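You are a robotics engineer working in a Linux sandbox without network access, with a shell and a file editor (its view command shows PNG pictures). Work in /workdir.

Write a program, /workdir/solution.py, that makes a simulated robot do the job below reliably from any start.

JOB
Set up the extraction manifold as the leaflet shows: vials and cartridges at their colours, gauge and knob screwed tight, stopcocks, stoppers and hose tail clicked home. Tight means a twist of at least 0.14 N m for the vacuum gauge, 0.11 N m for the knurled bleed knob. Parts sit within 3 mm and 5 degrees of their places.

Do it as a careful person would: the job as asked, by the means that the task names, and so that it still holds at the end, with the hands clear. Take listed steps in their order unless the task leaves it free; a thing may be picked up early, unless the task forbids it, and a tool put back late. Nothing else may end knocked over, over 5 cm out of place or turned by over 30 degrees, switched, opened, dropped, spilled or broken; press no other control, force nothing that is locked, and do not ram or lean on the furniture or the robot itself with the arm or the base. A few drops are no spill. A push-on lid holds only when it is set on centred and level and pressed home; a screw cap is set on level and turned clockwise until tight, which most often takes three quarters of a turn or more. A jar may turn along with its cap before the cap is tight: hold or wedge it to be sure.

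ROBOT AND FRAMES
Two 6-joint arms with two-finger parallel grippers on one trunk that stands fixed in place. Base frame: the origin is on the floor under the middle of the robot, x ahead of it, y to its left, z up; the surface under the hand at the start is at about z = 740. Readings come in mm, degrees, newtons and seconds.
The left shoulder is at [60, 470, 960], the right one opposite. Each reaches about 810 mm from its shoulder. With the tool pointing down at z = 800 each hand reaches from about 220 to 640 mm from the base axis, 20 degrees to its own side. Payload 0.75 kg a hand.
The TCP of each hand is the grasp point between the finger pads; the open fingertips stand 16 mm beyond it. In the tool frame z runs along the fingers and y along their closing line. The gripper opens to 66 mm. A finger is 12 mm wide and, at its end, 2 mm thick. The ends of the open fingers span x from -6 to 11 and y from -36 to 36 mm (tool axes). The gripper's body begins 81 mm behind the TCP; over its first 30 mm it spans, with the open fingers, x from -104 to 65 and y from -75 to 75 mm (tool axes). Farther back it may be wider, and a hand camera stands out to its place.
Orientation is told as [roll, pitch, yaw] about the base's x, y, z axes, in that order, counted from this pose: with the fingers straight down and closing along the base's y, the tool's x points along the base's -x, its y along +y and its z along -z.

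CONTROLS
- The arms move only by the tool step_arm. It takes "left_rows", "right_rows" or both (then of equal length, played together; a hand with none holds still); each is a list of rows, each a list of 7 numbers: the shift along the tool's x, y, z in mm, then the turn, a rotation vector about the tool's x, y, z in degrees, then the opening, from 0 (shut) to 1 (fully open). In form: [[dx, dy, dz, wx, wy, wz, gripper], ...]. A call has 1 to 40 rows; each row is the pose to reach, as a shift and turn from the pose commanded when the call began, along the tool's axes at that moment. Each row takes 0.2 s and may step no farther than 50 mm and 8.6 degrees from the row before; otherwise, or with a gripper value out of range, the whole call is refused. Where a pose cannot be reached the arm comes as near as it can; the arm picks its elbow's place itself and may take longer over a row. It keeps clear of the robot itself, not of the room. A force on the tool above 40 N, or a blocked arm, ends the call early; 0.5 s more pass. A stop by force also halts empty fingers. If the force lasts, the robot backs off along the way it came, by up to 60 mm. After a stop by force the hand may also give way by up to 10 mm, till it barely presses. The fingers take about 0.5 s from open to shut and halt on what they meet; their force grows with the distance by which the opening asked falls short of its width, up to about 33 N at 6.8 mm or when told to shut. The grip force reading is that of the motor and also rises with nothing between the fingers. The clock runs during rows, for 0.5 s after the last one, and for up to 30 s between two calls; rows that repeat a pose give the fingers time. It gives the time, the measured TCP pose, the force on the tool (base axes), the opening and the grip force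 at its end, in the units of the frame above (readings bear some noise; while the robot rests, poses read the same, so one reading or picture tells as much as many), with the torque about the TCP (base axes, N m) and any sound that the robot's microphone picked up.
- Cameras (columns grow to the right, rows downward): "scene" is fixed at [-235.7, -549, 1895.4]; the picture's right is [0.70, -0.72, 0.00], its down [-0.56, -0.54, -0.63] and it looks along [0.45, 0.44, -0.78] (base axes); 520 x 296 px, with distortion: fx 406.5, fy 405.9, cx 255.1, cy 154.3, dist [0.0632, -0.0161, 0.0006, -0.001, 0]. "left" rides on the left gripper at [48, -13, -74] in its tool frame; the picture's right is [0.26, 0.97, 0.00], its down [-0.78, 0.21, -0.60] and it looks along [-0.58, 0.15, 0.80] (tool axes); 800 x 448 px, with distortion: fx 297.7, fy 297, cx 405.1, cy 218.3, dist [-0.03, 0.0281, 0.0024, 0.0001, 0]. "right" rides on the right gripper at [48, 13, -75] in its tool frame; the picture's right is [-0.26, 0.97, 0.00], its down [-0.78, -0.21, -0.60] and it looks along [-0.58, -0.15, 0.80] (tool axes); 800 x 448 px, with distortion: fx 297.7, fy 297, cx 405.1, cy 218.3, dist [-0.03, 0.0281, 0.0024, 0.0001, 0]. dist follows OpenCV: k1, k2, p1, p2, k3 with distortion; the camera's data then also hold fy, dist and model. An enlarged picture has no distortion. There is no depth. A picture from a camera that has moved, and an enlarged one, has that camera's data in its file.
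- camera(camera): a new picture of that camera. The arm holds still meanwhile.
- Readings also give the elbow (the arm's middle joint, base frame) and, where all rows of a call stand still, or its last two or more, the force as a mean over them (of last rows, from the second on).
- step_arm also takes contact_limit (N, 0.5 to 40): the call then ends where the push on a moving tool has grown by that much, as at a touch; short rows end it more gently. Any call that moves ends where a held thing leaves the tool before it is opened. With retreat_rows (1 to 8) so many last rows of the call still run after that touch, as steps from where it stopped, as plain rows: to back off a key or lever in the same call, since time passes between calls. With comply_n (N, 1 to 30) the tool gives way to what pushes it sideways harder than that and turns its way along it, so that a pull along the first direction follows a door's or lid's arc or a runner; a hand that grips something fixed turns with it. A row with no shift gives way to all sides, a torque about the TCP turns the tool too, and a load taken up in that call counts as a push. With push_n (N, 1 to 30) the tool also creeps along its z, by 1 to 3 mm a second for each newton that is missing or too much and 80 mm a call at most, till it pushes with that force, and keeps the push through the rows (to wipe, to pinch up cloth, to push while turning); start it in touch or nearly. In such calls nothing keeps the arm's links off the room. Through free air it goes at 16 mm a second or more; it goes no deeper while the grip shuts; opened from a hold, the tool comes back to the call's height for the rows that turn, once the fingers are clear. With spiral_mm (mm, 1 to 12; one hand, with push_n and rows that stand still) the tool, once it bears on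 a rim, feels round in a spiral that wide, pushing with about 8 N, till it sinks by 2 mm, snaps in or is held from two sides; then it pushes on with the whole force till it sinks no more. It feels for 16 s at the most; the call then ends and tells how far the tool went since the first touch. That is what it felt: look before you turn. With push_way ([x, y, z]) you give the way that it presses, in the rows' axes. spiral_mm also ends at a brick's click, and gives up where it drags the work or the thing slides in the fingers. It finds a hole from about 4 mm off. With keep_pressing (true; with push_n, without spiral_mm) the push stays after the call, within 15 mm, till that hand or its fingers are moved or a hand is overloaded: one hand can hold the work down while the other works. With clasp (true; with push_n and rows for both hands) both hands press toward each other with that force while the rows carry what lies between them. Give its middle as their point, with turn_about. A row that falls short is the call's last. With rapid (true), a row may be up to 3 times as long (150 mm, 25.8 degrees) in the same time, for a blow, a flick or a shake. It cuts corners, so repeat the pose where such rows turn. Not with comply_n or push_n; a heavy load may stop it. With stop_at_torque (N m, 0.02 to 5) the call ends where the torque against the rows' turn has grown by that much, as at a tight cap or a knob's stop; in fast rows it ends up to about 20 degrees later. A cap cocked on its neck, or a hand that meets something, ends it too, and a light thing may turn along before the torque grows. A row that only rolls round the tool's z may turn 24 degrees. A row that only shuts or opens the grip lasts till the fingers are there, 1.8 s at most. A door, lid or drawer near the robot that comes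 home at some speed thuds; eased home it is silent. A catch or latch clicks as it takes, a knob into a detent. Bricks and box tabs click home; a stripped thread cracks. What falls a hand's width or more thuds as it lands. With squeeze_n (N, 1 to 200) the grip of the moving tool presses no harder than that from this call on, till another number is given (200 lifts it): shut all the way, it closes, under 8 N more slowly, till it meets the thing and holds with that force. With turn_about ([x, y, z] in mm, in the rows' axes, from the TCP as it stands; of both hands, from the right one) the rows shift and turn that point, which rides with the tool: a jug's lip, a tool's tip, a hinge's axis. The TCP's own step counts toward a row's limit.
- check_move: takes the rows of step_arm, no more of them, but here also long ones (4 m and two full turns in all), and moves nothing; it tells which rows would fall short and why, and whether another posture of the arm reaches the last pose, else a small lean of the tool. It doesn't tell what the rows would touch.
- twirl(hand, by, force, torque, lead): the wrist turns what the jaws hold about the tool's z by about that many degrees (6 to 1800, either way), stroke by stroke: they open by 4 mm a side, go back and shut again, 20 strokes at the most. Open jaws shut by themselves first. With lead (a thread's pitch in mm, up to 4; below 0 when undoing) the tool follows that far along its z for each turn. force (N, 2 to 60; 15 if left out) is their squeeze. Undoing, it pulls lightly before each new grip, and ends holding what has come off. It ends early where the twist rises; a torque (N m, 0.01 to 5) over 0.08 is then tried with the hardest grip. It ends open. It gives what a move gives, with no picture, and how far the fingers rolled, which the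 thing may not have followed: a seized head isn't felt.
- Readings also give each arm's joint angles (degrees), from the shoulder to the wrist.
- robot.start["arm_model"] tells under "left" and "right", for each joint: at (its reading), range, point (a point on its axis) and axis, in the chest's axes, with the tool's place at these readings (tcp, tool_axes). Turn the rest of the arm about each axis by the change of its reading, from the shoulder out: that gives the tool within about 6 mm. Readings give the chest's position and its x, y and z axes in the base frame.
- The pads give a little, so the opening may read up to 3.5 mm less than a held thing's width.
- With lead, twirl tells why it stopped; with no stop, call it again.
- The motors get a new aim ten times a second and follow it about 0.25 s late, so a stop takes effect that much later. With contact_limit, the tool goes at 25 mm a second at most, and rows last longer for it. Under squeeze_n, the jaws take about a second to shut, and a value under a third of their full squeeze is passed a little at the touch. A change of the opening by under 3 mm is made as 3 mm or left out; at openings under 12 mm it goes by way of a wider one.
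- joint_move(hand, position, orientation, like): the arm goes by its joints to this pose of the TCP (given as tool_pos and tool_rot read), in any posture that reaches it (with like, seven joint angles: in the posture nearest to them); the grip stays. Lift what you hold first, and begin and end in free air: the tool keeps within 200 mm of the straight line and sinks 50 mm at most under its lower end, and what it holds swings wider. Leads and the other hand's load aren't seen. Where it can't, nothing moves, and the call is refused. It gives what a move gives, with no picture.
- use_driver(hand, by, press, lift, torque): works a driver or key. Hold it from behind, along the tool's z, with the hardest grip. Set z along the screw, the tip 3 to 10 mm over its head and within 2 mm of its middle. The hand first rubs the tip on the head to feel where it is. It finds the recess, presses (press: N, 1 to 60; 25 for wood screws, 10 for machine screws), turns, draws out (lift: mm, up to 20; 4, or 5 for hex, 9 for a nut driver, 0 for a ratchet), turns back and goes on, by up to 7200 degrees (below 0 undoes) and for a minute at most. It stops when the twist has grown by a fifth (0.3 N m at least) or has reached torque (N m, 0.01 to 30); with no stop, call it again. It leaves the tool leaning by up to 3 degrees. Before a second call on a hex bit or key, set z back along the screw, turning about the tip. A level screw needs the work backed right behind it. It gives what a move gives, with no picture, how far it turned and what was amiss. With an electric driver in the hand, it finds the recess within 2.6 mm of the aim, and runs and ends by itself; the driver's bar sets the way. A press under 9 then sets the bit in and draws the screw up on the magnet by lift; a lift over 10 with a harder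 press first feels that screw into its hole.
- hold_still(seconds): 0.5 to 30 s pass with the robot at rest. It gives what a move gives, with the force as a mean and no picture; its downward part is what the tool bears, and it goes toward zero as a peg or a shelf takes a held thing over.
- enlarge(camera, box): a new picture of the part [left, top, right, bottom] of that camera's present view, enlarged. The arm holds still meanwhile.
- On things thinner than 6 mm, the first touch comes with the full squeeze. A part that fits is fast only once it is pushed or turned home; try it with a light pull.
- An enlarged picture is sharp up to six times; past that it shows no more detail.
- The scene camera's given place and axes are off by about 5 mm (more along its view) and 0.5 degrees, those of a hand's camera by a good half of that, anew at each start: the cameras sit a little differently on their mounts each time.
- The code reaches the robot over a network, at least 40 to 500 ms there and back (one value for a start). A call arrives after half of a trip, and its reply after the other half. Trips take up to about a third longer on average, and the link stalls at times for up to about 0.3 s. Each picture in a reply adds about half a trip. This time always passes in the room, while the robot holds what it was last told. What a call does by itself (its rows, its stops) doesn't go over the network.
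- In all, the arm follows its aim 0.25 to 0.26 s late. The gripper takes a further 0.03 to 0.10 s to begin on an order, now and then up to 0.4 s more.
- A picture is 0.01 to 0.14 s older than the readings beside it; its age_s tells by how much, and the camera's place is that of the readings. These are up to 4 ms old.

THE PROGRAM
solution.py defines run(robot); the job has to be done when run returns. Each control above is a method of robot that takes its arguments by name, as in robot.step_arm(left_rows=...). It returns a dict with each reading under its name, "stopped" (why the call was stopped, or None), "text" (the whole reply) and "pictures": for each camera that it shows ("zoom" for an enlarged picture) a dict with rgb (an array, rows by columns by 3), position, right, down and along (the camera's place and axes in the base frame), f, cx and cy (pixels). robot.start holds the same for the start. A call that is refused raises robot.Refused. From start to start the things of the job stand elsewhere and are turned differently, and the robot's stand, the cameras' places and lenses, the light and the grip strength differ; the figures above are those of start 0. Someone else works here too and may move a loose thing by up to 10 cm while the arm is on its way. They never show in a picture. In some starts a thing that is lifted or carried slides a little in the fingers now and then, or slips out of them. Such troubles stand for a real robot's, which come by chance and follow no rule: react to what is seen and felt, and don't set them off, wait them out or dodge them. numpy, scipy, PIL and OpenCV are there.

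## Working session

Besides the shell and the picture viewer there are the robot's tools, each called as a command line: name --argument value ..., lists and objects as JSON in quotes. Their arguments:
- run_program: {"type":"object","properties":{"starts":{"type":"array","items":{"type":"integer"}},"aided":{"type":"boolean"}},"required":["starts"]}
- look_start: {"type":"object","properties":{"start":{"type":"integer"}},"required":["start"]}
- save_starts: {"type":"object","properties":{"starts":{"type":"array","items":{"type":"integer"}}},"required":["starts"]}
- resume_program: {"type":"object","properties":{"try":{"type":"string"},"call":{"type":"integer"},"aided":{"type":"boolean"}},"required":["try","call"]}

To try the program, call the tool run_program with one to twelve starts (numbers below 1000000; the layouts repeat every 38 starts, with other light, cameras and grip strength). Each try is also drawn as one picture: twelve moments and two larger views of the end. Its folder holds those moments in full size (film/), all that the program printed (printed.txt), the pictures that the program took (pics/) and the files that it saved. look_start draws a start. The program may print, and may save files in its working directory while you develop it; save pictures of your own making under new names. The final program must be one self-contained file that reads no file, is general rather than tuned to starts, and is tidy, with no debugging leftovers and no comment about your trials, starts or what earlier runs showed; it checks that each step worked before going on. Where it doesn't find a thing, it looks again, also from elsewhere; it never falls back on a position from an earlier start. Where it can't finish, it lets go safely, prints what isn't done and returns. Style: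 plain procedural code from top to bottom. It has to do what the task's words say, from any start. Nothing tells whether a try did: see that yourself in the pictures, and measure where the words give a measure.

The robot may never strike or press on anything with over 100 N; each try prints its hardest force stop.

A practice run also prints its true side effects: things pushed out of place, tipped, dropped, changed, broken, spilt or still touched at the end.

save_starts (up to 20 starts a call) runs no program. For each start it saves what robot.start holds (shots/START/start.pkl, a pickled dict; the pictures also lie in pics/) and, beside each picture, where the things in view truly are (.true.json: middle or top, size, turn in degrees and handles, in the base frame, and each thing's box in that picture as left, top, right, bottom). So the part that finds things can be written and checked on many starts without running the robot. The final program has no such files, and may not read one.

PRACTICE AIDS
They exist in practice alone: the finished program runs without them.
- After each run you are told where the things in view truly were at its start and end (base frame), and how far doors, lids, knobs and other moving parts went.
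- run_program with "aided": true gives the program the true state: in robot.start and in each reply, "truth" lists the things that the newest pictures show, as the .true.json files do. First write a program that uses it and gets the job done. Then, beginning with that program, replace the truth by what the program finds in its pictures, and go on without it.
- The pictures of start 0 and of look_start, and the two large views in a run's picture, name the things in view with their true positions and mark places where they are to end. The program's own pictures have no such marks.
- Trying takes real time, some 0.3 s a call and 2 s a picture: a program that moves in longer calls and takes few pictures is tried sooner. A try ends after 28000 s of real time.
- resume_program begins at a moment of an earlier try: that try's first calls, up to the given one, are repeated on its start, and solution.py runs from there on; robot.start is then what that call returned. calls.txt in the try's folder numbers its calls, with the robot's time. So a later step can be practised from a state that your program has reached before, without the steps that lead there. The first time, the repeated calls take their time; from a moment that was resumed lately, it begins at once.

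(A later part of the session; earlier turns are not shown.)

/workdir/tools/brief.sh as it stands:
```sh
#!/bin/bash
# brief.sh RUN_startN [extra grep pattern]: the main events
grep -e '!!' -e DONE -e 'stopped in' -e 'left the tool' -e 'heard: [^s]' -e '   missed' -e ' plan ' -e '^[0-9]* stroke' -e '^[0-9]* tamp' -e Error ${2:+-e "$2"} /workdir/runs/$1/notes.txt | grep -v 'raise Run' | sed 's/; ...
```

View /workdir/v/m.png

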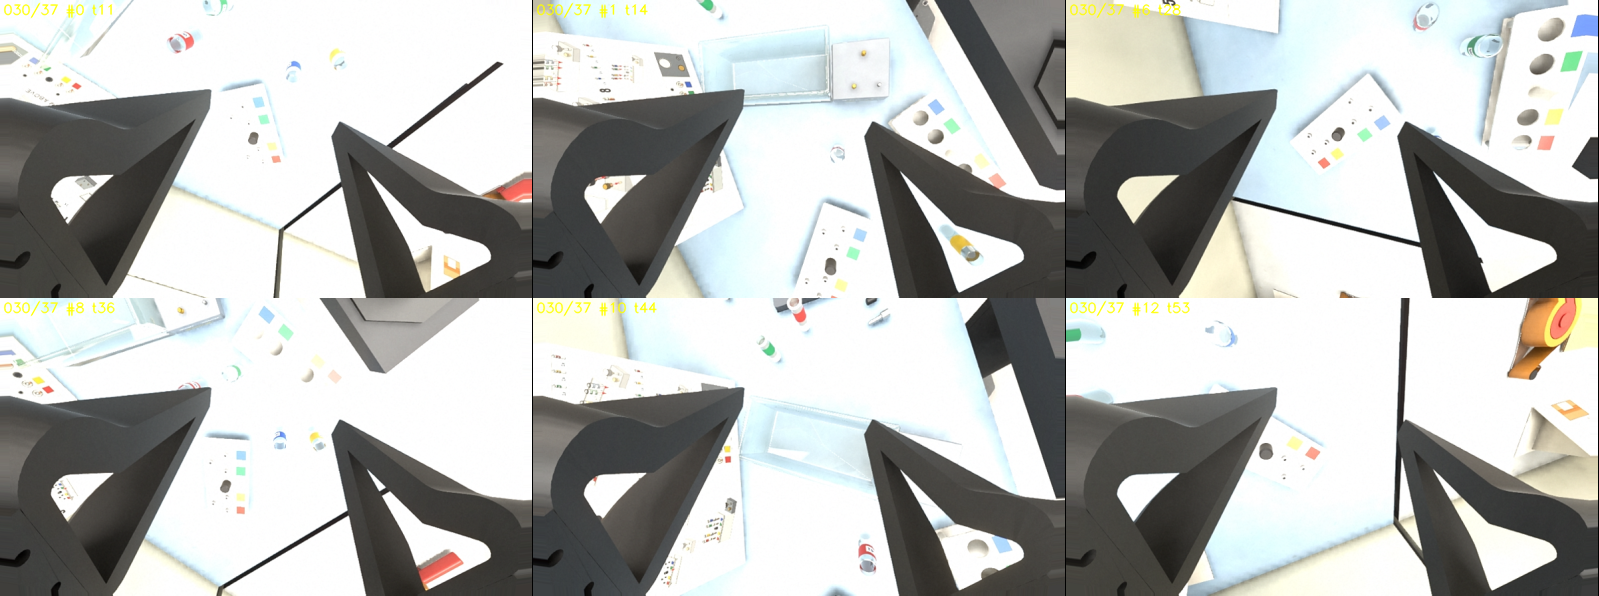

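```bash
cd /workdir; python tools/show.py c4 030_start37 2 3 4 5 14 16 18 20 22 24 26 28 7 9 11 13; cat src/30_views.py
```

```text
# ------------------------------------------------------------------ pictures

TABLE_TINT = np.array([140., 165., 190.])
# For each material, as seen where the table has the tint above: the ranges of
# log brightness, log (red / green) and log (blue / green), and how fast the likeness falls outside them.
MATERIALS = {
    "table": [((4.75, 5.45, .15), (-.21, -.135, .025), (.11, .17, .025))],
    "tray": [((4.45, 4.8, .1), (-.1, -.04, .025), (.06, .12, .025)), ((3.7, 4.45, .12), (-.125, -.06, .02), (.02, .13, .02))],
    "block": [((4.8, 5.25, .12), (-.09, -.02, .025), (.03, .09, .025)), ((4.05, 4.8, .1), (-.13, -.07, .02), (.05, .13, .02))],
    "white": [((5.15, 6., .2), (-.05, .07, .025), (-.05, .05, .025))],
    "pale": [((4.6, 6., .2), (-.05, .07, .025), (-.06, .04, .025))],
    "milky": [((3.8, 6., .2), (-.05, .07, .025), (-.06, .04, .025))],
    "clear": [((2., 6., .3), (-.05, .2, .025), (-.2, .04, .025))],
    "ground": [((4.5, 5.45, .12), (-.21, -.135, .025), (.11, .17, .025)), ((4.42, 4.8, .1), (-.1, -.055, .02), (.07, .12, .02))],
    "black": [((2., 4.1, .12), (-.12, .08, .05), (-.05, .16, .05)), ((4.1, 4.45, .08), (-.05, .02, .015), (0, .06, .015))],
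    "hole": [((2., 5., .2), (-.1, .1, .06), (-.1, .15, .06))],
    "glass": [((4.5, 5.4, .2), (-.16, -.05, .025), (.02, .1, .025))],
    "red": [((4., 5.4, .2), (.55, 1.6, .15), (-.15, .25, .07))],
    "orange": [((4., 5.4, .2), (.35, .9, .1), (-.8, -.22, .07))],
    "yellow": [((4.3, 5.5, .2), (.05, .3, .07), (-1.8, -.6, .18))],
    "brass": [((2.9, 5.6, .2), (.05, .35, .07), (-1.3, -.35, .12))],
    "green": [((3.8, 5.2, .2), (-1.4, -.45, .12), (-.7, -.2, .1))],
    "blue": [((3.8, 5.2, .2), (-.8, -.2, .1), (.45, 1.2, .1))],
}
STUFF = {name: k for k, name in enumerate(MATERIALS)}
AROUND = np.array([STUFF["table" if name in ("tray", "block") else "ground"] for name in STUFF])
FAINT = np.array([{"clear": 1, "black": .55, "milky": .55}.get(name, 0) for name in STUFF])  # may be told by contrast alone


def learn_colours(hand, gain):
    """Tabulates, for a camera with this cast, how much each colour looks like each material."""
    rgb = np.indices((64, 64, 64), np.float32).reshape(3, -1) * 4 + 1.5
    r, g, b = rgb * np.float32(gain)[:, None] + 12
    tinted = np.maximum(np.clip((250 - rgb.max(0)) / 10, 0, 1), rgb.min(0) < 205)
    tones = np.log((r + g + b) / 3), tinted * np.log(r / g), tinted * np.log(b / g)
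    table = []
    for looks in MATERIALS.values():
        beyond = np.min([sum(((t - t.clip(low, high)) / fall) ** 2 for t, (low, high, fall) in zip(tones, ranges))
                         for ranges in looks], 0)
        table.append((255 / (1 + .25 * beyond) ** 2).astype(np.uint8))
    S.gain[hand] = gain
    S.likeness[hand] = np.array(table)


def colour_codes(rgb):
    levels = rgb.astype(np.int32) >> 2
    return levels[..., 0] << 12 | levels[..., 1] << 6 | levels[..., 2]


def suits(hand, codes, inner, outer):
    """From -1 to 1: how much more colours look like the inner material than like the outer one."""
    return (S.likeness[hand][inner, codes] - S.likeness[hand][outer, codes].astype(np.float32)) / 255


PICTURE = np.array([800, 448])


def make_view(hand, picture, q, width):
    """A picture without distortion, with the arm's state and a mask of the fingers."""
    rgb, f = np.ascontiguousarray(picture["rgb"]), float(picture["f"])
    centre = np.array([picture["cx"], picture["cy"]], float)
    blank = np.zeros(rgb.shape[:2], np.uint8)
    if np.any(picture.get("dist", 0)):
        lens, plain = (np.array([[f, 0, centre[0]], [0, fy, centre[1]], [0, 0, 1]]) for fy in (picture.get("fy", f), f))
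        maps = cv2.initUndistortRectifyMap(lens, np.array(picture["dist"], float), None, plain, blank.shape[::-1], cv2.CV_32F)
        rgb = cv2.remap(rgb, *maps, cv2.INTER_CUBIC, borderMode=cv2.BORDER_REPLICATE)
        blank = cv2.remap(blank, *maps, cv2.INTER_NEAREST, borderValue=1)
    view = Record(hand=hand, rgb=rgb, blank=blank, f=f, centre=centre, q=np.array(q), width=width, maps={})
    view.hidden = finger_mask(view, (-1, 1), 3)
    return view


def pixels(view, X):
    """Where points, given in the camera's frame, lie in the picture."""
    return X[..., :2] / np.maximum(X[..., 2:], 1.) * view.f + view.centre


def sample(image, uv):
    uv = np.asarray(uv, np.float32)
    flat = uv.reshape(-1, uv.shape[-2], 2)
    values = cv2.remap(image, flat[..., 0], flat[..., 1], cv2.INTER_LINEAR, borderMode=cv2.BORDER_REPLICATE)
    return values.reshape(uv.shape[:-1] + image.shape[2:])


def look_up(image, uv, outside):
    u, v = np.moveaxis(np.rint(uv).astype(int), -1, 0)
    inside = (u >= 2) & (u < image.shape[1] - 2) & (v >= 2) & (v < image.shape[0] - 2)
    return np.where(inside, image[v * inside, u * inside], outside)


def back_to_front(pieces, eye):
    least, most = np.array([p.least for p in pieces]), np.array([p.most for p in pieces])
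    beyond = least[:, None] >= most - .005
    before = (beyond & (eye > most)).any(2) | (beyond.transpose(1, 0, 2) & (eye < least)).any(2)
    before = before & ~before.T | ((most[:, 2] == least[:, 2]) & (eye[2] > most[:, 2]))[:, None] & (np.arange(len(pieces)) == 0)
    before[0, 0] = False
    left, order = list(range(len(pieces))), []
    while left:
        order.append(pieces[left.pop(int(before[left][:, left].sum(1).argmin()))])
    return order


def crossings(a, b, height_a, height_b):
    """Where the lines from points a to points b pass through height 0."""
    return a + (b - a) * (height_a / (height_a - height_b + 1e-12))[..., None]


def outline_of(view, T, points):
    """The corners of a convex piece's outline, as far as it lies before the camera and within the picture."""
    depth = apply(T, points)[:, 2] - 4
    if depth.min() < 0:
        ahead = depth > 0
        points = np.vstack([points[ahead], *crossings(points[ahead, None], points[~ahead], depth[ahead, None], depth[~ahead])])
    if len(points) == 0:
        return points
    uv = pixels(view, apply(T, points))
    points = points[cv2.convexHull(uv.astype(np.float32), returnPoints=False)[:, 0]]
    for axis, sign in np.argwhere(np.c_[uv.min(0) < -20, uv.max(0) > PICTURE + 20]):
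        X = apply(T, points)
        inside = (X[:, axis] * view.f + X[:, 2] * (view.centre[axis] + 20 - sign * (PICTURE[axis] + 40))) * (1 - 2 * sign)
        onward = crossings(points, np.roll(points, -1, 0), inside, np.roll(inside, -1))
        points = np.stack([points, onward], 1)[np.c_[inside > 0, (inside > 0) != np.roll(inside > 0, -1)]]
    return points


def paint(view, T, shape):
    """Draws a shape whose pose in the camera's frame is T: which piece each pixel shows, and their outlines."""
    labels, outlines = np.zeros(view.rgb.shape[:2], np.uint8), []
    for p in back_to_front([p for p in shape if p.stuff], inv(T)[:3, 3]):
        X = outline_of(view, T, p.points)
        if len(X) > 2:
            outlines.append((p.stuff, X, pixels(view, apply(T, X))))
            cv2.fillConvexPoly(labels, np.rint(outlines[-1][2] * 16).astype(np.int32), len(outlines), shift=4)
    return labels, outlines


def finger_mask(view, sides, margin):
    shape = [p for side in sides for p in finger(side, view.width)]
    mask = (paint(view, inv(mount(view.hand)), shape)[0] > 0).astype(np.uint8)
    return cv2.dilate(mask, np.ones((2 * margin + 1,) * 2, np.uint8)) | view.blank


def outline_marks(view, T, shape, spacing):
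    """Points along the edges that the shape should show, with their outward normals and both sides' materials."""
    labels, outlines = paint(view, T, shape)
    found = []
    for k, (_, X, uv) in enumerate(outlines):
        X, uv = np.vstack([X, X[:1]]), np.vstack([uv, uv[:1]])
        steps = np.diff(uv, axis=0)
        way = np.r_[0, np.cumsum(norm(steps))]
        count = int(np.clip(way[-1] / spacing, 10, 600))
        at = (np.arange(count) + .5) * way[-1] / count
        side = np.minimum(np.searchsorted(way, at) - 1, len(steps) - 1)
        share = ((at - way[side]) / (norm(steps)[side] + 1e-9))[:, None]
        found.append(np.c_[X[side] * (1 - share) + X[side + 1] * share, unit(steps[side] @ [[0, -1], [1, 0]]),
                           np.full(count, k + 1)])
    found = np.vstack(found) if found else np.zeros((0, 6))
    X, normal, label = found[:, :3], found[:, 3:5], found[:, 5].astype(int)
    uv = pixels(view, apply(T, X))
    inner, outer = look_up(labels, uv - 1.5 * normal, 255), look_up(labels, uv + 1.5 * normal, 255)
    stuffs = np.full(256, -1)
    stuffs[1:len(outlines) + 1] = [STUFF[o[0]] for o in outlines]
    keep = (inner == label) & (outer < label) & (stuffs[inner] != stuffs[outer]) & (look_up(view.hidden, uv, 1) == 0)
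    inner, outer = stuffs[inner[keep]], stuffs[outer[keep]]
    return X[keep], uv[keep], normal[keep], inner, np.where(outer < 0, AROUND[inner], outer)


def find_edges(view, T, shape, reach):
    """Seeks each expected edge within reach (pixels) along its normal."""
    X, uv, normal, inner, outer = outline_marks(view, T, shape, max(5., min(reach, 10)))
    edges = Record(X=X, normal=normal, target=uv, weight=np.zeros(len(X)), offset=np.zeros(len(X)))
    if len(X) == 0:
        return edges
    step = max(.5, reach / 12)
    pad, half = max(2, int(round(2.5 / step)) + 1), max(1, int(round(1 / step)))
    s = np.arange(-int(reach / step) - pad, int(reach / step) + pad + 1) * step
    track = uv[:, None] + normal[:, None] * s[:, None]
    along = (normal @ [[0, 1], [-1, 0]])[:, None] * 1.2
    rgb = sum(sample(view.rgb, track + k * along).astype(np.float32) for k in (-1, 0, 1)) / 3
    fit = suits(view.hand, colour_codes(rgb), inner[:, None], outer[:, None])
    shut = look_up(view.hidden, track, 1) > 0
    rgb *= S.gain[view.hand].astype(np.float32)
    slope, light_slope = (norm((v[:, 2 * half:] - v[:, :-2 * half])[:, pad - half:half - pad]) for v in (rgb, rgb ** 1.5))
    change = np.clip(fit[:, :-2 * pad] - fit[:, 2 * pad:], 0, 1.2) * (fit[:, :-2 * pad] > -.3)
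    farther = np.maximum.accumulate(np.pad(slope, ((0, 0), (0, pad + half)))[:, ::-1], 1)[:, ::-1][:, pad + half:]
    outermost = (outer == STUFF["ground"]) * FAINT[inner]
    change = np.maximum(change, outermost[:, None] / (1 + (farther / 12) ** 2))
    change = change * ~(shut[:, :-2 * pad] | shut[:, 2 * pad:])
    s = s[pad:-pad]
    best = (change * slope / (slope + 30) / (1 + .5 * (s / reach) ** 2)).argmax(1)
    near = abs(s - s[best][:, None]) <= max(1.6, step)
    mass = (np.maximum(light_slope - .6 * (light_slope * near).max(1)[:, None], 0) + 1e-9) * near
    edges.offset = (mass * s).sum(1) / mass.sum(1)
    edges.target = uv + normal * edges.offset[:, None]
    edges.weight = np.clip(change[np.arange(len(X)), best] * 2 - .2, 0, 1) * np.clip((slope * near).max(1) / 10 - .5, 0, 1)
    return edges


def edge_equations(view, T, edges):
    """How far the edges lie off, and how that changes with a small shift and turn of the thing in its own axes."""
    X = apply(T, edges.X)
    miss = dot(edges.target - pixels(view, X), edges.normal)
    pull = np.c_[edges.normal, -dot(edges.normal, X[:, :2]) / X[:, 2]] * (view.f / X[:, 2:]) @ T[:3, :3]
    return miss, np.c_[pull, np.cross(edges.X, pull)]


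def fit_shape(views, cameras, shape, T, slack, reaches=(12, 6, 3, 2), play=0.):
    """Moves the pose T till the shape's edges meet those in the views.

    slack (6 x 6) is the covariance of T, and play (mm) is by how much the views may disagree. Gives the pose, the share of the edges
    that agree with it in each view, and how firmly they hold it (6 x 6)."""
    first, prior, girth = T, np.linalg.inv(slack), shape[0].half[:2].max()
    for reach in reaches:
        found = [find_edges(v, inv(C) @ T, shape, reach) for v, C in zip(views, cameras)]
        for scale in (.6 * reach, .3 * reach, .18 * reach, .18 * reach):
            firmness, pull, shares, counts = np.zeros((6, 6)), np.zeros(6), [], []
            for v, C, edges in zip(views, cameras, found):
                miss, J = edge_equations(v, inv(C) @ T, edges)
                w = edges.weight / (1 + (miss / scale) ** 2) ** 1.5 / max(.6, .4 * reach) ** 2
                own, sight, blur = J.T @ (J * w[:, None]), apply(inv(T), C[:3, 3]), np.zeros((6, 6))
                blur[:3, :3] = np.eye(3) * (.6 * play) ** 2 + np.outer(sight, sight) * (.07 / girth) ** 2  # sizes are not exact
                trust = np.linalg.inv(np.eye(6) + own @ blur)
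                firmness += trust @ own
                pull += trust @ J.T @ (w * miss)
                shares.append((edges.weight * (abs(miss) < 1 + v.f / 900 + play * v.f / norm(T[:3, 3] - C[:3, 3]))).sum() / (len(miss) + 3))
                counts.append(len(miss))
            T = T @ nudge(np.linalg.solve(firmness + prior, pull - prior @ gap(first, T)))
    return Record(T=T, counts=np.array(counts), firmness=firmness,
                  share=np.dot(shares, counts) / (sum(counts) + 5))


def spread(T, place, angle, pivot=np.zeros(3)):
    """The covariance, in T's own axes, of shifts (mm) and turns about a pivot (degrees) along the axes that T is given in."""
    lever = np.eye(6)
    lever[:3, 3:] = np.cross(np.eye(3), pivot)
    R = lever @ np.kron(np.eye(2), T[:3, :3].T)
    return R @ np.diag(np.r_[np.broadcast_to(place, 3), np.broadcast_to(angle, 3) * DEG] ** 2) @ R.T


def masked(view, things):
    """The view with all that the things cover marked as hidden."""
    camera, hidden = inv(camera_of(view)), view.hidden
    for thing in things:
        hidden = hidden | cv2.dilate(np.minimum(paint(view, camera @ thing.T, thing.shape)[0], 1), np.ones((9, 9), np.uint8))
    return Record(**{**vars(view), "hidden": hidden, "maps": {}})
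```

View /workdir/v/m.png

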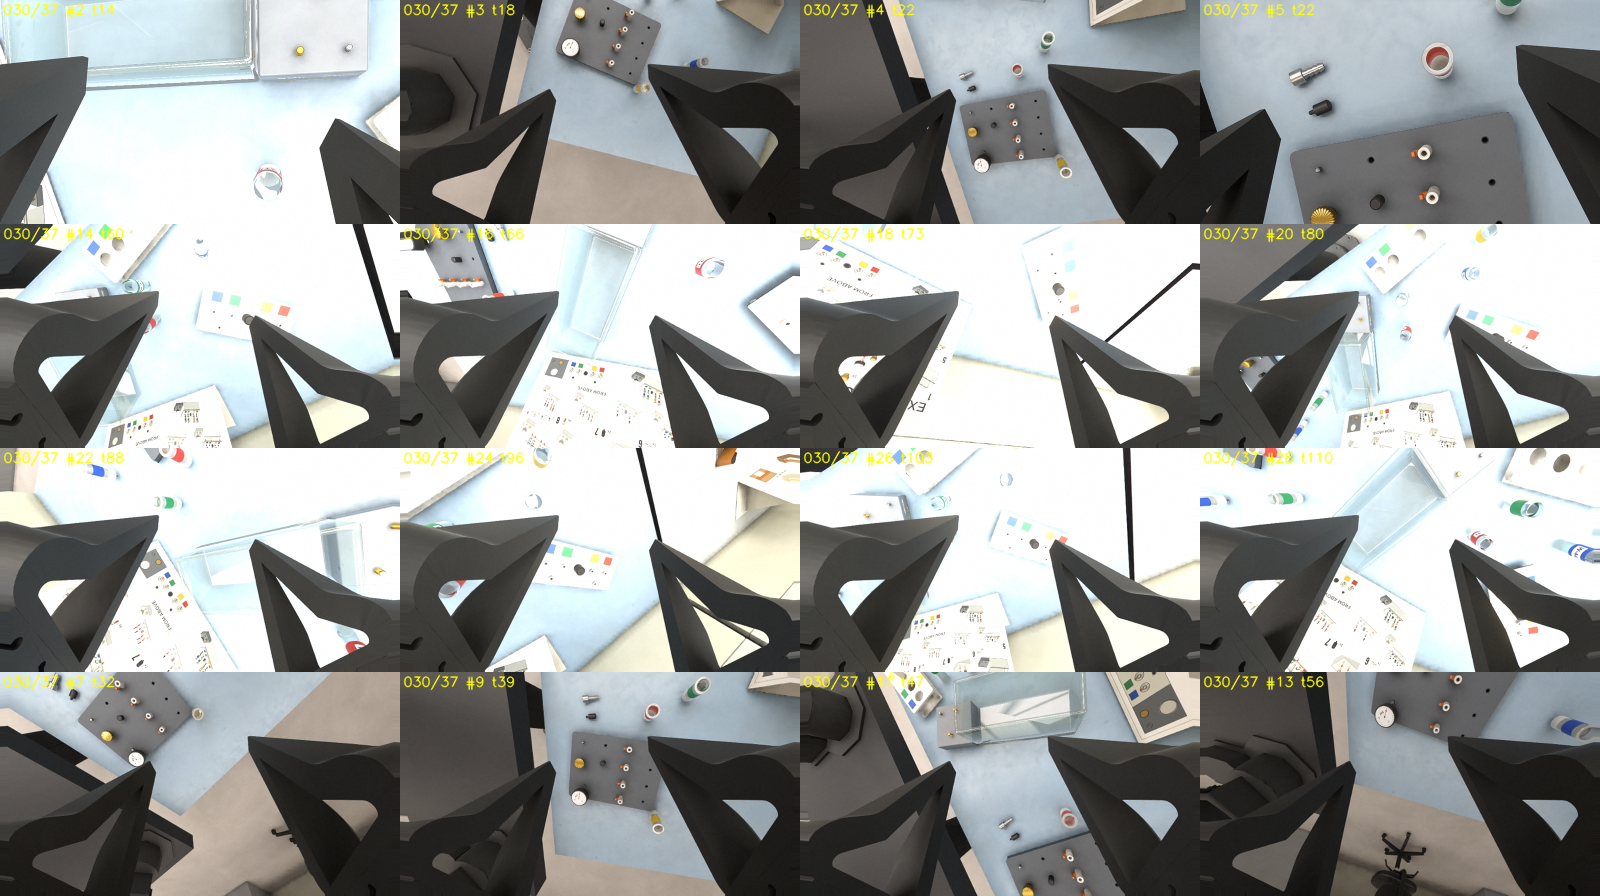

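```bash
cd /workdir; ls shots | tr '\n' ' '; python - <<'E'
import sys; sys.path.insert(0,'tools')
from lib import *
import glob
seen={}
for r in sorted(glob.glob('runs/0*_start*')):
    try:
        D=pickle.load(open(r+'/log.pkl','rb'))
        g=D['state']['gain']
        n=int(r.split('start')[1])
        if len(g)==2: seen[n]=(r,g)
    except Exception as e: pass
for n,(r,g) in sorted(seen.items()):
    L=cv2.imread(r+'/pics/000_left.png'); R=cv2.imread(r+'/pics/000_right.png')
    print(n, np.round(TABLE_TINT/g['left']), np.round(TABLE_TINT/g['right']), None if L is None else (round(L.mean()), np.percentile(L.mean(2),[50,90,99]).round()), None if R is None else (round(R.mean()),np.percentile(R.mean(2),[50,90,99]).round()))
E
```

```text
0 1 10 11 12 13 14 15 16 17 18 19 2 20 21 22 23 24 25 26 27 28 29 3 30 31 32 33 34 35 36 37 4 5 6 7 8 9 0 [162. 176. 188.] [136. 158. 179.] None None
1 [143. 165. 193.] [158. 178. 196.] None None
2 [138. 162. 177.] [135. 148. 156.] (104, array([122., 173., 229.])) (96, array([112., 158., 175.]))
3 [150. 188. 221.] [ 88. 101. 109.] None None
4 [118. 137. 152.] [136. 159. 177.] (97, array([113., 161., 223.])) (95, array([104., 159., 204.]))
5 [139. 155. 164.] [155. 175. 186.] None None
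6 [146. 168. 187.] [161. 183. 202.] (112, array([132., 175., 219.])) (136, array([159., 218., 235.]))
7 [131. 153. 180.] [162. 187. 214.] None None
8 [169. 191. 210.] [168. 196. 223.] None None
9 [169. 186. 207.] [161. 187. 211.] (115, array([136., 190., 217.])) (121, array([150., 186., 224.]))
10 [151. 171. 187.] [177. 196. 211.] (105, array([124., 177., 212.])) (108, array([116., 190., 203.]))
11 [175. 194. 208.] [184. 212. 234.] (134, array([159., 208., 230.])) (148, array([180., 233., 254.]))
12 [133. 152. 170.] [153. 173. 189.] None None
13 [130. 149. 162.] [129. 137. 146.] (111, array([128., 182., 242.])) (92, array([104., 153., 180.]))
14 [123. 134. 149.] [172. 186. 200.] None None
15 [147. 166. 181.] [136. 152. 167.] (111, array([127., 188., 214.])) (117, array([141., 189., 203.]))
16 [141. 157. 168.] [146. 171. 191.] (110, array([127., 187., 215.])) (125, array([144., 206., 216.]))
17 [165. 188. 209.] [154. 185. 214.] (138, array([163., 229., 255.])) (106, array([123., 176., 194.]))
18 [141. 154. 162.] [129. 147. 160.] (100, array([115., 170., 223.])) (89, array([101., 148., 180.]))
19 [136. 166. 191.] [162. 180. 199.] (111, array([133., 189., 232.])) (116, array([141., 190., 220.]))
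20 [136. 155. 166.] [132. 154. 168.] (96, array([111., 159., 208.])) (94, array([112., 159., 166.]))
21 [148. 168. 185.] [164. 187. 206.] (117, array([138., 198., 241.])) (126, array([153., 206., 218.]))
22 [143. 163. 180.] [149. 176. 201.] (114, array([134., 179., 227.])) (121, array([146., 201., 210.]))
23 [173. 192. 201.] [186. 197. 200.] (125, array([146., 203., 237.])) (134, array([143., 222., 242.]))
24 [166. 178. 177.] [173. 184. 179.] (115, array([135., 195., 226.])) (109, array([127., 180., 204.]))
25 [151. 176. 198.] [148. 188. 222.] (128, array([159., 213., 251.])) (115, array([134., 182., 216.]))
26 [175. 188. 200.] [187. 222. 249.] (123, array([148., 202., 240.])) (126, array([137., 208., 224.]))
27 [152. 171. 189.] [133. 156. 175.] (102, array([122., 176., 225.])) (110, array([125., 186., 220.]))
28 [132. 148. 166.] [184. 208. 228.] (102, array([121., 168., 207.])) (126, array([144., 207., 216.]))
29 [167. 193. 217.] [159. 178. 198.] (127, array([146., 197., 248.])) (115, array([126., 194., 204.]))
30 [141. 153. 162.] [145. 154. 159.] (97, array([117., 165., 207.])) (95, array([110., 158., 182.]))
31 [159. 175. 185.] [152. 167. 177.] (126, array([148., 205., 252.])) (124, array([153., 200., 211.]))
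32 [142. 157. 170.] [128. 150. 169.] (109, array([127., 178., 218.])) (98, array([122., 161., 173.]))
33 [132. 146. 158.] [127. 142. 157.] (89, array([ 98., 154., 219.])) (84, array([ 95., 141., 164.]))
34 [148. 167. 181.] [144. 165. 180.] (120, array([137., 209., 235.])) (130, array([154., 211., 224.]))
35 [150. 168. 190.] [151. 169. 201.] (132, array([154., 207., 255.])) (112, array([124., 190., 200.]))
36 [135. 157. 176.] [141. 155. 172.] (114, array([130., 191., 250.])) (112, array([134., 179., 189.]))
37 [254. 256. 256.] [172. 185. 194.] (176, array([230., 255., 255.])) (115, array([137., 187., 205.]))
40 [158. 183. 206.] [143. 168. 189.] (122, array([140., 203., 239.])) (124, array([143., 203., 216.]))
62 [174. 193. 212.] [176. 204. 230.] (131, array([154., 220., 244.])) (138, array([163., 218., 236.]))
64 [166. 195. 228.] [169. 197. 234.] (142, array([167., 232., 255.])) (127, array([131., 214., 230.]))[ WARN:0@6.419] global loadsave.cpp:275 findDecoder imread_('runs/024_start0/pics/000_left.png'): can't open/read file: check file path/integrity
[ WARN:0@6.419] global loadsave.cpp:275 findDecoder imread_('runs/024_start0/pics/000_right.png'): can't open/read file: check file path/integrity
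[ WARN:0@6.420] global loadsave.cpp:275 findDecoder imread_('runs/022_start1/pics/000_left.png'): can't open/read file: check file path/integrity
[ WARN:0@6.420] global loadsave.cpp:275 findDecoder imread_('runs/022_start1/pics/000_right.png'): can't open/read file: check file path/integrity
[ WARN:0@6.475] global loadsave.cpp:275 findDecoder imread_('runs/024_start3/pics/000_left.png'): can't open/read file: check file path/integrity
[ WARN:0@6.475] global loadsave.cpp:275 findDecoder imread_('runs/024_start3/pics/000_right.png'): can't open/read file: check file path/integrity
[ WARN:0@6.540] global loadsave.cpp:275 findDecoder imread_('runs/022_start5/pics/000_left.png'): can't open/read file: check file path/integrity
[ WARN:0@6.540] global loadsave.cpp:275 findDecoder imread_('runs/022_start5/pics/000_right.png'): can't open/read file: check file path/integrity
[ WARN:0@6.603] global loadsave.cpp:275 findDecoder imread_('runs/023_start7/pics/000_left.png'): can't open/read file: check file path/integrity
[ WARN:0@6.603] global loadsave.cpp:275 findDecoder imread_('runs/023_start7/pics/000_right.png'): can't open/read file: check file path/integrity
[ WARN:0@6.604] global loadsave.cpp:275 findDecoder imread_('runs/023_start8/pics/000_left.png'): can't open/read file: check file path/integrity
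[ WARN:0@6.604] global loadsave.cpp:275 findDecoder imread_('runs/023_start8/pics/000_right.png'): can't open/read file: check file path/integrity
[ WARN:0@6.821] global loadsave.cpp:275 findDecoder imread_('runs/022_start12/pics/000_left.png'): can't open/read file: check file path/integrity
[ WARN:0@6.821] global loadsave.cpp:275 findDecoder imread_('runs/022_start12/pics/000_right.png'): can't open/read file: check file path/integrity
[ WARN:0@6.894] global loadsave.cpp:275 findDecoder imread_('runs/023_start14/pics/000_left.png'): can't open/read file: check file path/integrity
[ WARN:0@6.894] global loadsave.cpp:275 findDecoder imread_('runs/023_start14/pics/000_right.png'): can't open/read file: check file path/integrity
```

save_starts --starts '[1000,1001,1002,1003,1004,1005,1006,1007,1008,1009,1010,1011,1012,1013,1014,1015,1016,1017,1018,1019]'

```text
shots/1000: start.pkl, pics/000_scene.true.json, pics/000_right.true.json, pics/000_left.true.json
shots/1001: start.pkl, pics/000_scene.true.json, pics/000_right.true.json, pics/000_left.true.json
shots/1002: start.pkl, pics/000_scene.true.json, pics/000_right.true.json, pics/000_left.true.json
shots/1003: start.pkl, pics/000_scene.true.json, pics/000_right.true.json, pics/000_left.true.json
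shots/1004: start.pkl, pics/000_scene.true.json, pics/000_right.true.json, pics/000_left.true.json
shots/1005: start.pkl, pics/000_scene.true.json, pics/000_right.true.json, pics/000_left.true.json
shots/1006: start.pkl, pics/000_scene.true.json, pics/000_right.true.json, pics/000_left.true.json
shots/1007: start.pkl, pics/000_scene.true.json, pics/000_right.true.json, pics/000_left.true.json
shots/1008: start.pkl, pics/000_scene.true.json, pics/000_right.true.json, pics/000_left.true.json
shots/1009: start.pkl, pics/000_scene.true.json, pics/000_right.true.json, pics/000_left.true.json
shots/1010: start.pkl, pics/000_scene.true.json, pics/000_right.true.json, pics/000_left.true.json
shots/1011: start.pkl, pics/000_scene.true.json, pics/000_right.true.json, pics/000_left.true.json
shots/1012: start.pkl, pics/000_scene.true.json, pics/000_right.true.json, pics/000_left.true.json
shots/1013: start.pkl, pics/000_scene.true.json, pics/000_right.true.json, pics/000_left.true.json
shots/1014: start.pkl, pics/000_scene.true.json, pics/000_right.true.json, pics/000_left.true.json
shots/1015: start.pkl, pics/000_scene.true.json, pics/000_right.true.json, pics/000_left.true.json
shots/1016: start.pkl, pics/000_scene.true.json, pics/000_right.true.json, pics/000_left.true.json
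shots/1017: start.pkl, pics/000_scene.true.json, pics/000_right.true.json, pics/000_left.true.json
shots/1018: start.pkl, pics/000_scene.true.json, pics/000_right.true.json, pics/000_left.true.json
shots/1019: start.pkl, pics/000_scene.true.json, pics/000_right.true.json, pics/000_left.true.json
```

save_starts --starts '[1020,1021,1022,1023,1024,1025,1026,1027,1028,1029,1030,1031,1032,1033,1034,1035,1036,1037,1038,1039]'

```text
shots/1020: start.pkl, pics/000_scene.true.json, pics/000_right.true.json, pics/000_left.true.json
shots/1021: start.pkl, pics/000_scene.true.json, pics/000_right.true.json, pics/000_left.true.json
shots/1022: start.pkl, pics/000_scene.true.json, pics/000_right.true.json, pics/000_left.true.json
shots/1023: start.pkl, pics/000_scene.true.json, pics/000_right.true.json, pics/000_left.true.json
shots/1024: start.pkl, pics/000_scene.true.json, pics/000_right.true.json, pics/000_left.true.json
shots/1025: start.pkl, pics/000_scene.true.json, pics/000_right.true.json, pics/000_left.true.json
shots/1026: start.pkl, pics/000_scene.true.json, pics/000_right.true.json, pics/000_left.true.json
shots/1027: start.pkl, pics/000_scene.true.json, pics/000_right.true.json, pics/000_left.true.json
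shots/1028: start.pkl, pics/000_scene.true.json, pics/000_right.true.json, pics/000_left.true.json
shots/1029: start.pkl, pics/000_scene.true.json, pics/000_right.true.json, pics/000_left.true.json
shots/1030: start.pkl, pics/000_scene.true.json, pics/000_right.true.json, pics/000_left.true.json
shots/1031: start.pkl, pics/000_scene.true.json, pics/000_right.true.json, pics/000_left.true.json
shots/1032: start.pkl, pics/000_scene.true.json, pics/000_right.true.json, pics/000_left.true.json
shots/1033: start.pkl, pics/000_scene.true.json, pics/000_right.true.json, pics/000_left.true.json
shots/1034: start.pkl, pics/000_scene.true.json, pics/000_right.true.json, pics/000_left.true.json
shots/1035: start.pkl, pics/000_scene.true.json, pics/000_right.true.json, pics/000_left.true.json
shots/1036: start.pkl, pics/000_scene.true.json, pics/000_right.true.json, pics/000_left.true.json
shots/1037: start.pkl, pics/000_scene.true.json, pics/000_right.true.json, pics/000_left.true.json
shots/1038: start.pkl, pics/000_scene.true.json, pics/000_right.true.json, pics/000_left.true.json
shots/1039: start.pkl, pics/000_scene.true.json, pics/000_right.true.json, pics/000_left.true.json
```

save_starts --starts '[1063,1101,1139,1177,1215,1029,1067,1105,1040,1041,1042,1043,1044,1045,1046,1047,1048,1049,1050,1051]'

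```text
shots/1063: start.pkl, pics/000_scene.true.json, pics/000_right.true.json, pics/000_left.true.json
shots/1101: start.pkl, pics/000_scene.true.json, pics/000_right.true.json, pics/000_left.true.json
shots/1139: start.pkl, pics/000_scene.true.json, pics/000_right.true.json, pics/000_left.true.json
shots/1177: start.pkl, pics/000_scene.true.json, pics/000_right.true.json, pics/000_left.true.json
shots/1215: start.pkl, pics/000_scene.true.json, pics/000_right.true.json, pics/000_left.true.json
shots/1029: start.pkl, pics/000_scene.true.json, pics/000_right.true.json, pics/000_left.true.json
shots/1067: start.pkl, pics/000_scene.true.json, pics/000_right.true.json, pics/000_left.true.json
shots/1105: start.pkl, pics/000_scene.true.json, pics/000_right.true.json, pics/000_left.true.json
shots/1040: start.pkl, pics/000_scene.true.json, pics/000_right.true.json, pics/000_left.true.json
shots/1041: start.pkl, pics/000_scene.true.json, pics/000_right.true.json, pics/000_left.true.json
shots/1042: start.pkl, pics/000_scene.true.json, pics/000_right.true.json, pics/000_left.true.json
shots/1043: start.pkl, pics/000_scene.true.json, pics/000_right.true.json, pics/000_left.true.json
shots/1044: start.pkl, pics/000_scene.true.json, pics/000_right.true.json, pics/000_left.true.json
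shots/1045: start.pkl, pics/000_scene.true.json, pics/000_right.true.json, pics/000_left.true.json
shots/1046: start.pkl, pics/000_scene.true.json, pics/000_right.true.json, pics/000_left.true.json
shots/1047: start.pkl, pics/000_scene.true.json, pics/000_right.true.json, pics/000_left.true.json
shots/1048: start.pkl, pics/000_scene.true.json, pics/000_right.true.json, pics/000_left.true.json
shots/1049: start.pkl, pics/000_scene.true.json, pics/000_right.true.json, pics/000_left.true.json
shots/1050: start.pkl, pics/000_scene.true.json, pics/000_right.true.json, pics/000_left.true.json
shots/1051: start.pkl, pics/000_scene.true.json, pics/000_right.true.json, pics/000_left.true.json
```

```bash
cd /workdir; python - <<'E'
import cv2,glob,numpy as np
out=[]
for d in sorted(glob.glob('shots/*'),key=lambda s:int(s.split('/')[1])):
    n=int(d.split('/')[1])
    v=[np.median(cv2.imread(f'{d}/pics/000_{c}.png').mean(2)) for c in ('left','right','scene')]
    out.append((n%38,n,*v))
out.sort()
for k in range(38):
    print(k,' | '.join('%d: %d %d %d'%o[1:] for o in out if o[0]==k))
E
```

```text
0 0: 130 110 99 | 1026: 137 156 153
1 1: 141 136 142 | 1027: 131 126 140
2 2: 121 112 114 | 1028: 155 128 134
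3 3: 153 80 97 | 1029: 107 105 112 | 1067: 162 149 143 | 1105: 151 140 146
4 4: 112 104 100 | 1030: 127 114 135
5 5: 115 151 122 | 1031: 152 177 150
6 6: 131 158 132 | 1032: 147 164 150
7 7: 141 154 135 | 1033: 112 117 131
8 8: 164 152 168 | 1034: 113 115 139
9 9: 136 150 145 | 1035: 132 124 129
10 10: 124 116 123 | 1036: 149 125 146
11 11: 159 179 163 | 1037: 143 127 129
12 12: 122 137 139 | 1000: 128 141 129 | 1038: 129 124 119
13 13: 128 103 131 | 1001: 159 165 140 | 1039: 160 153 168
14 14: 116 119 117 | 1002: 169 177 157 | 1040: 124 137 139
15 15: 127 141 142 | 1003: 142 164 154 | 1041: 115 140 138
16 16: 127 143 132 | 1004: 156 135 127 | 1042: 140 153 109
17 17: 162 122 137 | 1005: 129 114 128 | 1043: 148 126 254
18 18: 115 101 115 | 1006: 146 132 138 | 1044: 140 136 134
19 19: 132 141 144 | 1007: 140 131 155 | 1045: 118 166 163
20 20: 111 112 124 | 1008: 113 121 125 | 1046: 134 133 153
21 21: 137 153 138 | 1009: 137 114 133 | 1047: 127 124 124
22 22: 134 146 129 | 1010: 143 142 141 | 1048: 140 154 129
23 23: 145 143 159 | 1011: 156 134 193 | 1049: 121 119 127
24 24: 135 127 141 | 1012: 117 122 142 | 1050: 133 139 124
25 25: 159 133 149 | 1013: 131 110 133 | 1051: 121 114 157
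26 26: 148 137 134 | 1014: 158 129 167
27 27: 121 125 131 | 1015: 136 100 122
28 28: 120 143 146 | 1016: 123 138 139
29 29: 145 126 152 | 1017: 137 97 115
30 30: 117 110 129 | 1018: 127 171 127
31 31: 148 153 138 | 1019: 129 147 140
32 32: 126 122 117 | 1020: 127 134 183
33 33: 98 95 124 | 1021: 178 138 142
34 34: 136 153 134 | 1022: 107 96 130
35 35: 153 124 130 | 1023: 143 129 130
36 36: 130 134 107 | 1024: 121 134 151
37 37: 230 137 152 | 1025: 152 126 140 | 1063: 129 107 119 | 1101: 167 135 167 | 1139: 153 127 175 | 1177: 135 142 171 | 1215: 163 144 150
```

```bash
cd /workdir; cat src/65_room.py; W=170 tools/brief.sh 030_start31 | tail -40
```

```text
# ------------------------------------------------------------------ keeping clear

FAR, TIP_BALLS = 60., 64
HAND_BODY = np.array([*[(x, y, -97, 17) for x in (-14, 18) for y in range(-60, 61, 20)],
                      *[(x, y, z, 19) for x in (-45, -68, -91) for y in (-10, 10) for z in (-100, -130)],
                      (48, -13, -82, 17), (48, 13, -82, 17), (30, 0, -110, 22),
                      (0, 0, -130, 42), (0, 0, -165, 42), (0, 0, -200, 38)], float)
STAND = Record(T=np.eye(4), shape=[block(600, 1400, 0, 838, (-114, 0)),
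                                   *[block(300, 200, 835, 915, (10, y)) for y in (-470, 470)],
                                   *[drum(None, (70, 915), (70, 1000), at=(60, y)) for y in (-470, 470)]])
WALL = Record(T=np.eye(4), shape=[block(200, 3000, 0, 1300, (980, 0))])


@lru_cache(64)
def hand_balls(width):
    """Balls (x, y, z, radius) that cover the gripper, in the tool's frame."""
    balls = []
    for z in (16.5, 11, 4, -4, -13, -24, -36, -46, -57, -68, -79):
        x0, x1, y0, y1 = (np.interp(-z, [-16.5, 38, 46, 57, 68, 80], sizes) for sizes in (
            [-2.7, -21.3, -24, -26, -28, -28], [7.2, 18, 26, 34, 28, 26], [0, 5, 6, 6, 6, 6], [1.7, 25.7, 28, 31, 33, 33]))
        section = lattice(x1 - x0, y1 - y0, 3 if z > -10 else 4, 2, ((x0 + x1) / 2, (width + y0 + y1) / 2))
        balls += [(x, side * y, z, 0) for x, y in section for side in (-1, 1)]
    return np.vstack([balls, HAND_BODY])


def thing_balls(thing):
    """Balls that cover a thing, in its own frame."""
    balls = []
    for p in thing.shape:
        if p.solid and p.round:
            radius = min(p.half[0], p.half[2] + 3)
            rim = CIRCLE[::6] * (p.half[0] - radius) if p.half[0] > radius + 1 else np.zeros((1, 2))
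            balls += [(*(p.middle[:2] + at), z, radius) for at in rim for z in np.linspace(p.low, p.high, 2 + int(p.half[2] / 8))]
        elif p.solid:
            outline = lattice(*2 * p.half[:2], *(2 + p.half[:2] // 8).astype(int), p.middle[:2], rim=True)
            balls += [(*at, z, 0) for at in outline for z in (p.low, p.high)]
    return np.array(balls)


def distance_to(thing, X):
    """Signed distance from points (n x 3) to a thing."""
    X = apply(inv(thing.T), X).astype(np.float32)
    least = np.full(len(X), 1e3, np.float32)
    for p in thing.shape:
        if p.solid:
            x, y, z = abs(X - p.middle.astype(np.float32)).T
            if p.round:
                flat = np.hypot(x, y) - p.half[0]
            else:
                x, y = x - p.half[0], y - p.half[1]
                flat = np.hypot(x.clip(0), y.clip(0)) + np.maximum(x, y).clip(None, 0)
            z = z - p.half[2]
            least = np.minimum(least, np.hypot(flat.clip(0), z.clip(0)) + np.maximum(flat, z).clip(None, 0))
    return least


def bounds(thing):
    least, most = np.min([p.least for p in thing.shape], 0), np.max([p.most for p in thing.shape], 0)
    middle, half = apply(thing.T, (least + most) / 2), abs(thing.T[:3, :3]) @ (most - least) / 2
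    return middle - half, middle + half


def clearance(X, radii, things, floor=TABLE):
    """For each set of balls (n x m x 3), its least distance from the things and the table, up to FAR."""
    radii = np.broadcast_to(np.float32(radii), X.shape[1])
    X = np.ascontiguousarray(np.moveaxis(X, 2, 0), np.float32)
    lowest, highest = (X - radii).min(2).T, (X + radii).max(2).T
    least = np.minimum(lowest[:, 2] - floor, FAR)
    for thing in things:
        low, high = np.float32(bounds(thing))
        sets = np.flatnonzero(np.maximum(low - highest, lowest - high).max(1) < least)
        Y = X[:, sets]
        apart = (abs(Y - (low + high)[:, None, None] / 2) - (high - low)[:, None, None] / 2).max(0) - radii
        near = apart < least[sets, None]
        if near.any():
            apart[~near] = FAR
            apart[near] = distance_to(thing, Y[:, near].T) - radii[near.nonzero()[1]]
            least[sets] = np.minimum(least[sets], apart.min(1))
    return least


def obstacles(*but):
    held = [h.thing for h in S.held.values() if h]
    return [t for t in [STAND, WALL, *S.unknown, *S.things] if not any(t is b for b in [*but, *held])]


def arm_balls(hand, q, width=None, laden=True):
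    """Balls that cover the forearm, the hand and what it holds: their middles (n x m x 3) and radii."""
    balls = hand_balls(S.width[hand] if width is None else width)
    held = S.held[hand]
    if held and laden:
        own = thing_balls(held.thing)
        balls = np.vstack([balls, np.c_[apply(held.grip, own[:, :3]), own[:, 3]]])
    points, _, T = chain(hand, q + joint_errors(hand, q))
    share = np.linspace(0, .85, 6)[:, None]
    forearm = points[:, 2:3] * (1 - share) + points[:, 3:4] * share
    return np.concatenate([apply(T, balls[:, :3]), forearm], 1), np.r_[balls[:, 3], np.full(6, 36.)]


def room_at(hand, q, but=(), width=None, laden=True, split=False):
    """How much room the arm has at each of the joint angles q (n x 6); if split, the fingertips and the rest."""
    X, radii = arm_balls(hand, q, width, laden)
    things = obstacles(*but)
    tips, room = clearance(X[:, :TIP_BALLS], 0, things), clearance(X[:, TIP_BALLS:], radii[TIP_BALLS:], things)
    X, radii = X[:, ::4], radii[::4]
    points = chain(hand, q)[0]
    upper, offset = (points[:, 2] - points[:, 1])[:, None], X[:, :-2] - points[:, 1:2]
    share = np.clip(dot(offset, upper) / dot(upper, upper), 0, 1)[..., None]
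    room = np.minimum(room, (norm(offset - share * upper) - radii[:-2]).min(1) - 45)
    Y, others = arm_balls(OTHER[hand], S.q[OTHER[hand]][None])
    Y, others = Y[0, ::5], others[::5]
    if not split and (np.maximum(Y.min(0) - X.max((0, 1)), X.min((0, 1)) - Y.max(0)) < 200).all():
        apart = np.sqrt(np.maximum(dot(X, X)[..., None] + dot(Y, Y) - 2 * X @ Y.T, 0)) - radii[:, None] - others
        room = np.minimum(room, apart.min((1, 2)) - 40)
    return (tips, room) if split else np.minimum(tips, room)


def raised(hand, q, height):
    """Joint angles with the tool up to so much higher, drawn in toward the shoulder where it must be."""
    T = forward(hand, q)
    inward = unit((SHOULDER[hand] - T[:3, 3]) * [1, 1, 0])
    for up, back in ((1, 0), (1, .3), (1, .6), (.6, .6), (.3, .6)):
        higher = backward(hand, shift(*height * (up * EZ + back * inward)) @ T)
        if leeway(higher) > 0:
            return higher
    return q


def find_way(hand, goal, width, margin=22.):
    """Waypoints through free air from where the arm is to the goal."""
    start = S.q[hand]
    ends = room_at(hand, np.array([start, goal]), width=width)
    tips = true_tool(hand, np.array([start, goal]))[:, :3, 3]
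    cruising = TABLE + (0 if S.held[hand] else 130)  # an empty hand passes over all that may have been moved

    def free(a, b):
        q = np.linspace(a, b, 3 + int(abs(b - a) @ [20, 20, 16, 9, 9, 5]))
        path = true_tool(hand, q)[:, None, :3, 3]
        if (path[:, 0, 2] < np.minimum(cruising, (tips[:, 2] - 20 + norm((path - tips)[..., :2])).min(1))).any():
            return False
        return (room_at(hand, q, width=width) >= np.minimum(margin, (ends - 2.5 + .2 * norm(path - tips)).min(1))).all()

    if free(start, goal):
        return [goal]
    for height in (50, 110, 180, 260):
        first, last = raised(hand, start, height), raised(hand, goal, height)
        for way in ([start, first, goal], [start, last, goal], [start, first, last, goal]):
            if all(free(a, b) for a, b in zip(way[:-1], way[1:])):
                return way[1:]
    trees = [[[start]], [[goal]]]
    for turn_number in range(400):
        tree, other = trees[turn_number % 2], trees[1 - turn_number % 2]
        lure = np.clip((start + goal) / 2 + S.random.normal(size=6) * [.5, .5, .4, .5, .5, .9] - [0, .3, 0, 0, 0, 0], JOINT_LOW, JOINT_HIGH)
        branch = min(tree, key=lambda b: norm(b[-1] - lure))
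        step = branch[-1] + (lure - branch[-1]) * min(1, S.random.uniform(.15, .8) / norm(lure - branch[-1]))
        if free(branch[-1], step):
            tree.append(branch + [step])
            meeting = min(other, key=lambda b: norm(b[-1] - step))
            if free(step, meeting[-1]):
                way = tree[-1] + meeting[::-1]
                return (way[::-1] if turn_number % 2 else way)[1:]
    raise Trouble(f"no free way for the {hand} arm")


def travel(hand, goal, opening=None, **pace):
    if leeway(goal) < -4 * DEG:
        raise Trouble(f"out of the {hand} arm's reach")
    resync(hand)
    reply = follow(hand, np.array(find_way(hand, goal, max(S.width[hand], opening or 0))), opening=opening, **pace)
    if reply["stopped"]:
        raise Trouble(f"the {hand} arm was stopped on its way: {reply['stopped']}")
 269 plan hose tail right tilt 0 h11 total 4.18 ; 327 tamp right 0 0.38; -> 356
 356 plan gauge right tilt 10 h23.40 total 2.22 ; 361 !! the gauge is not where it was; 387 plan gauge right tilt 10 h23.40 total 2.37 ; 433 stroke gauge left 4.51 285 0 0; -> 570
 570 plan knob right tilt 10 h20 total 3.37 ; missed 3.38; 633 stroke knob right 8.91 90 20 0; -> 935
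 935 plan carrier left tilt 0 h71 total 1.97 ; 973 !! no free way for the left arm; 994 plan carrier left tilt 0 h71 total 1.94 ; 1024 !! no free way for the left arm; 1046 plan carrier left tilt 0 h71 total 1.95 ; 1077 !! no free way for the left arm; 1096 plan carrier left tilt 0 h71 total 2.00 ; 1129 !! no free way for the left arm; 1151 plan carrier left tilt 0 h71 total 2.01 ; 1183 !! no free way for the left arm; 1205 plan carrier left tilt 0 h71 total 1.99 ; 1235 !! no free way for the left arm; 1255 plan carrier left tilt 0 h71 total 1.96 ; 1288 !! no free way for the left arm; 1310 plan carrier left tilt 0 h71 total 1.95 ; 1343 !! no free way for the left arm; 1363 plan carrier left tilt 0 h71 total 1.96 ; 1392 !! no free way for the left arm; 1414 plan carrier left tilt 0 h71 total 2.01 ; 1449 !! no free way for the left arm; 1449 !! STOP no free way for the left arm;
```

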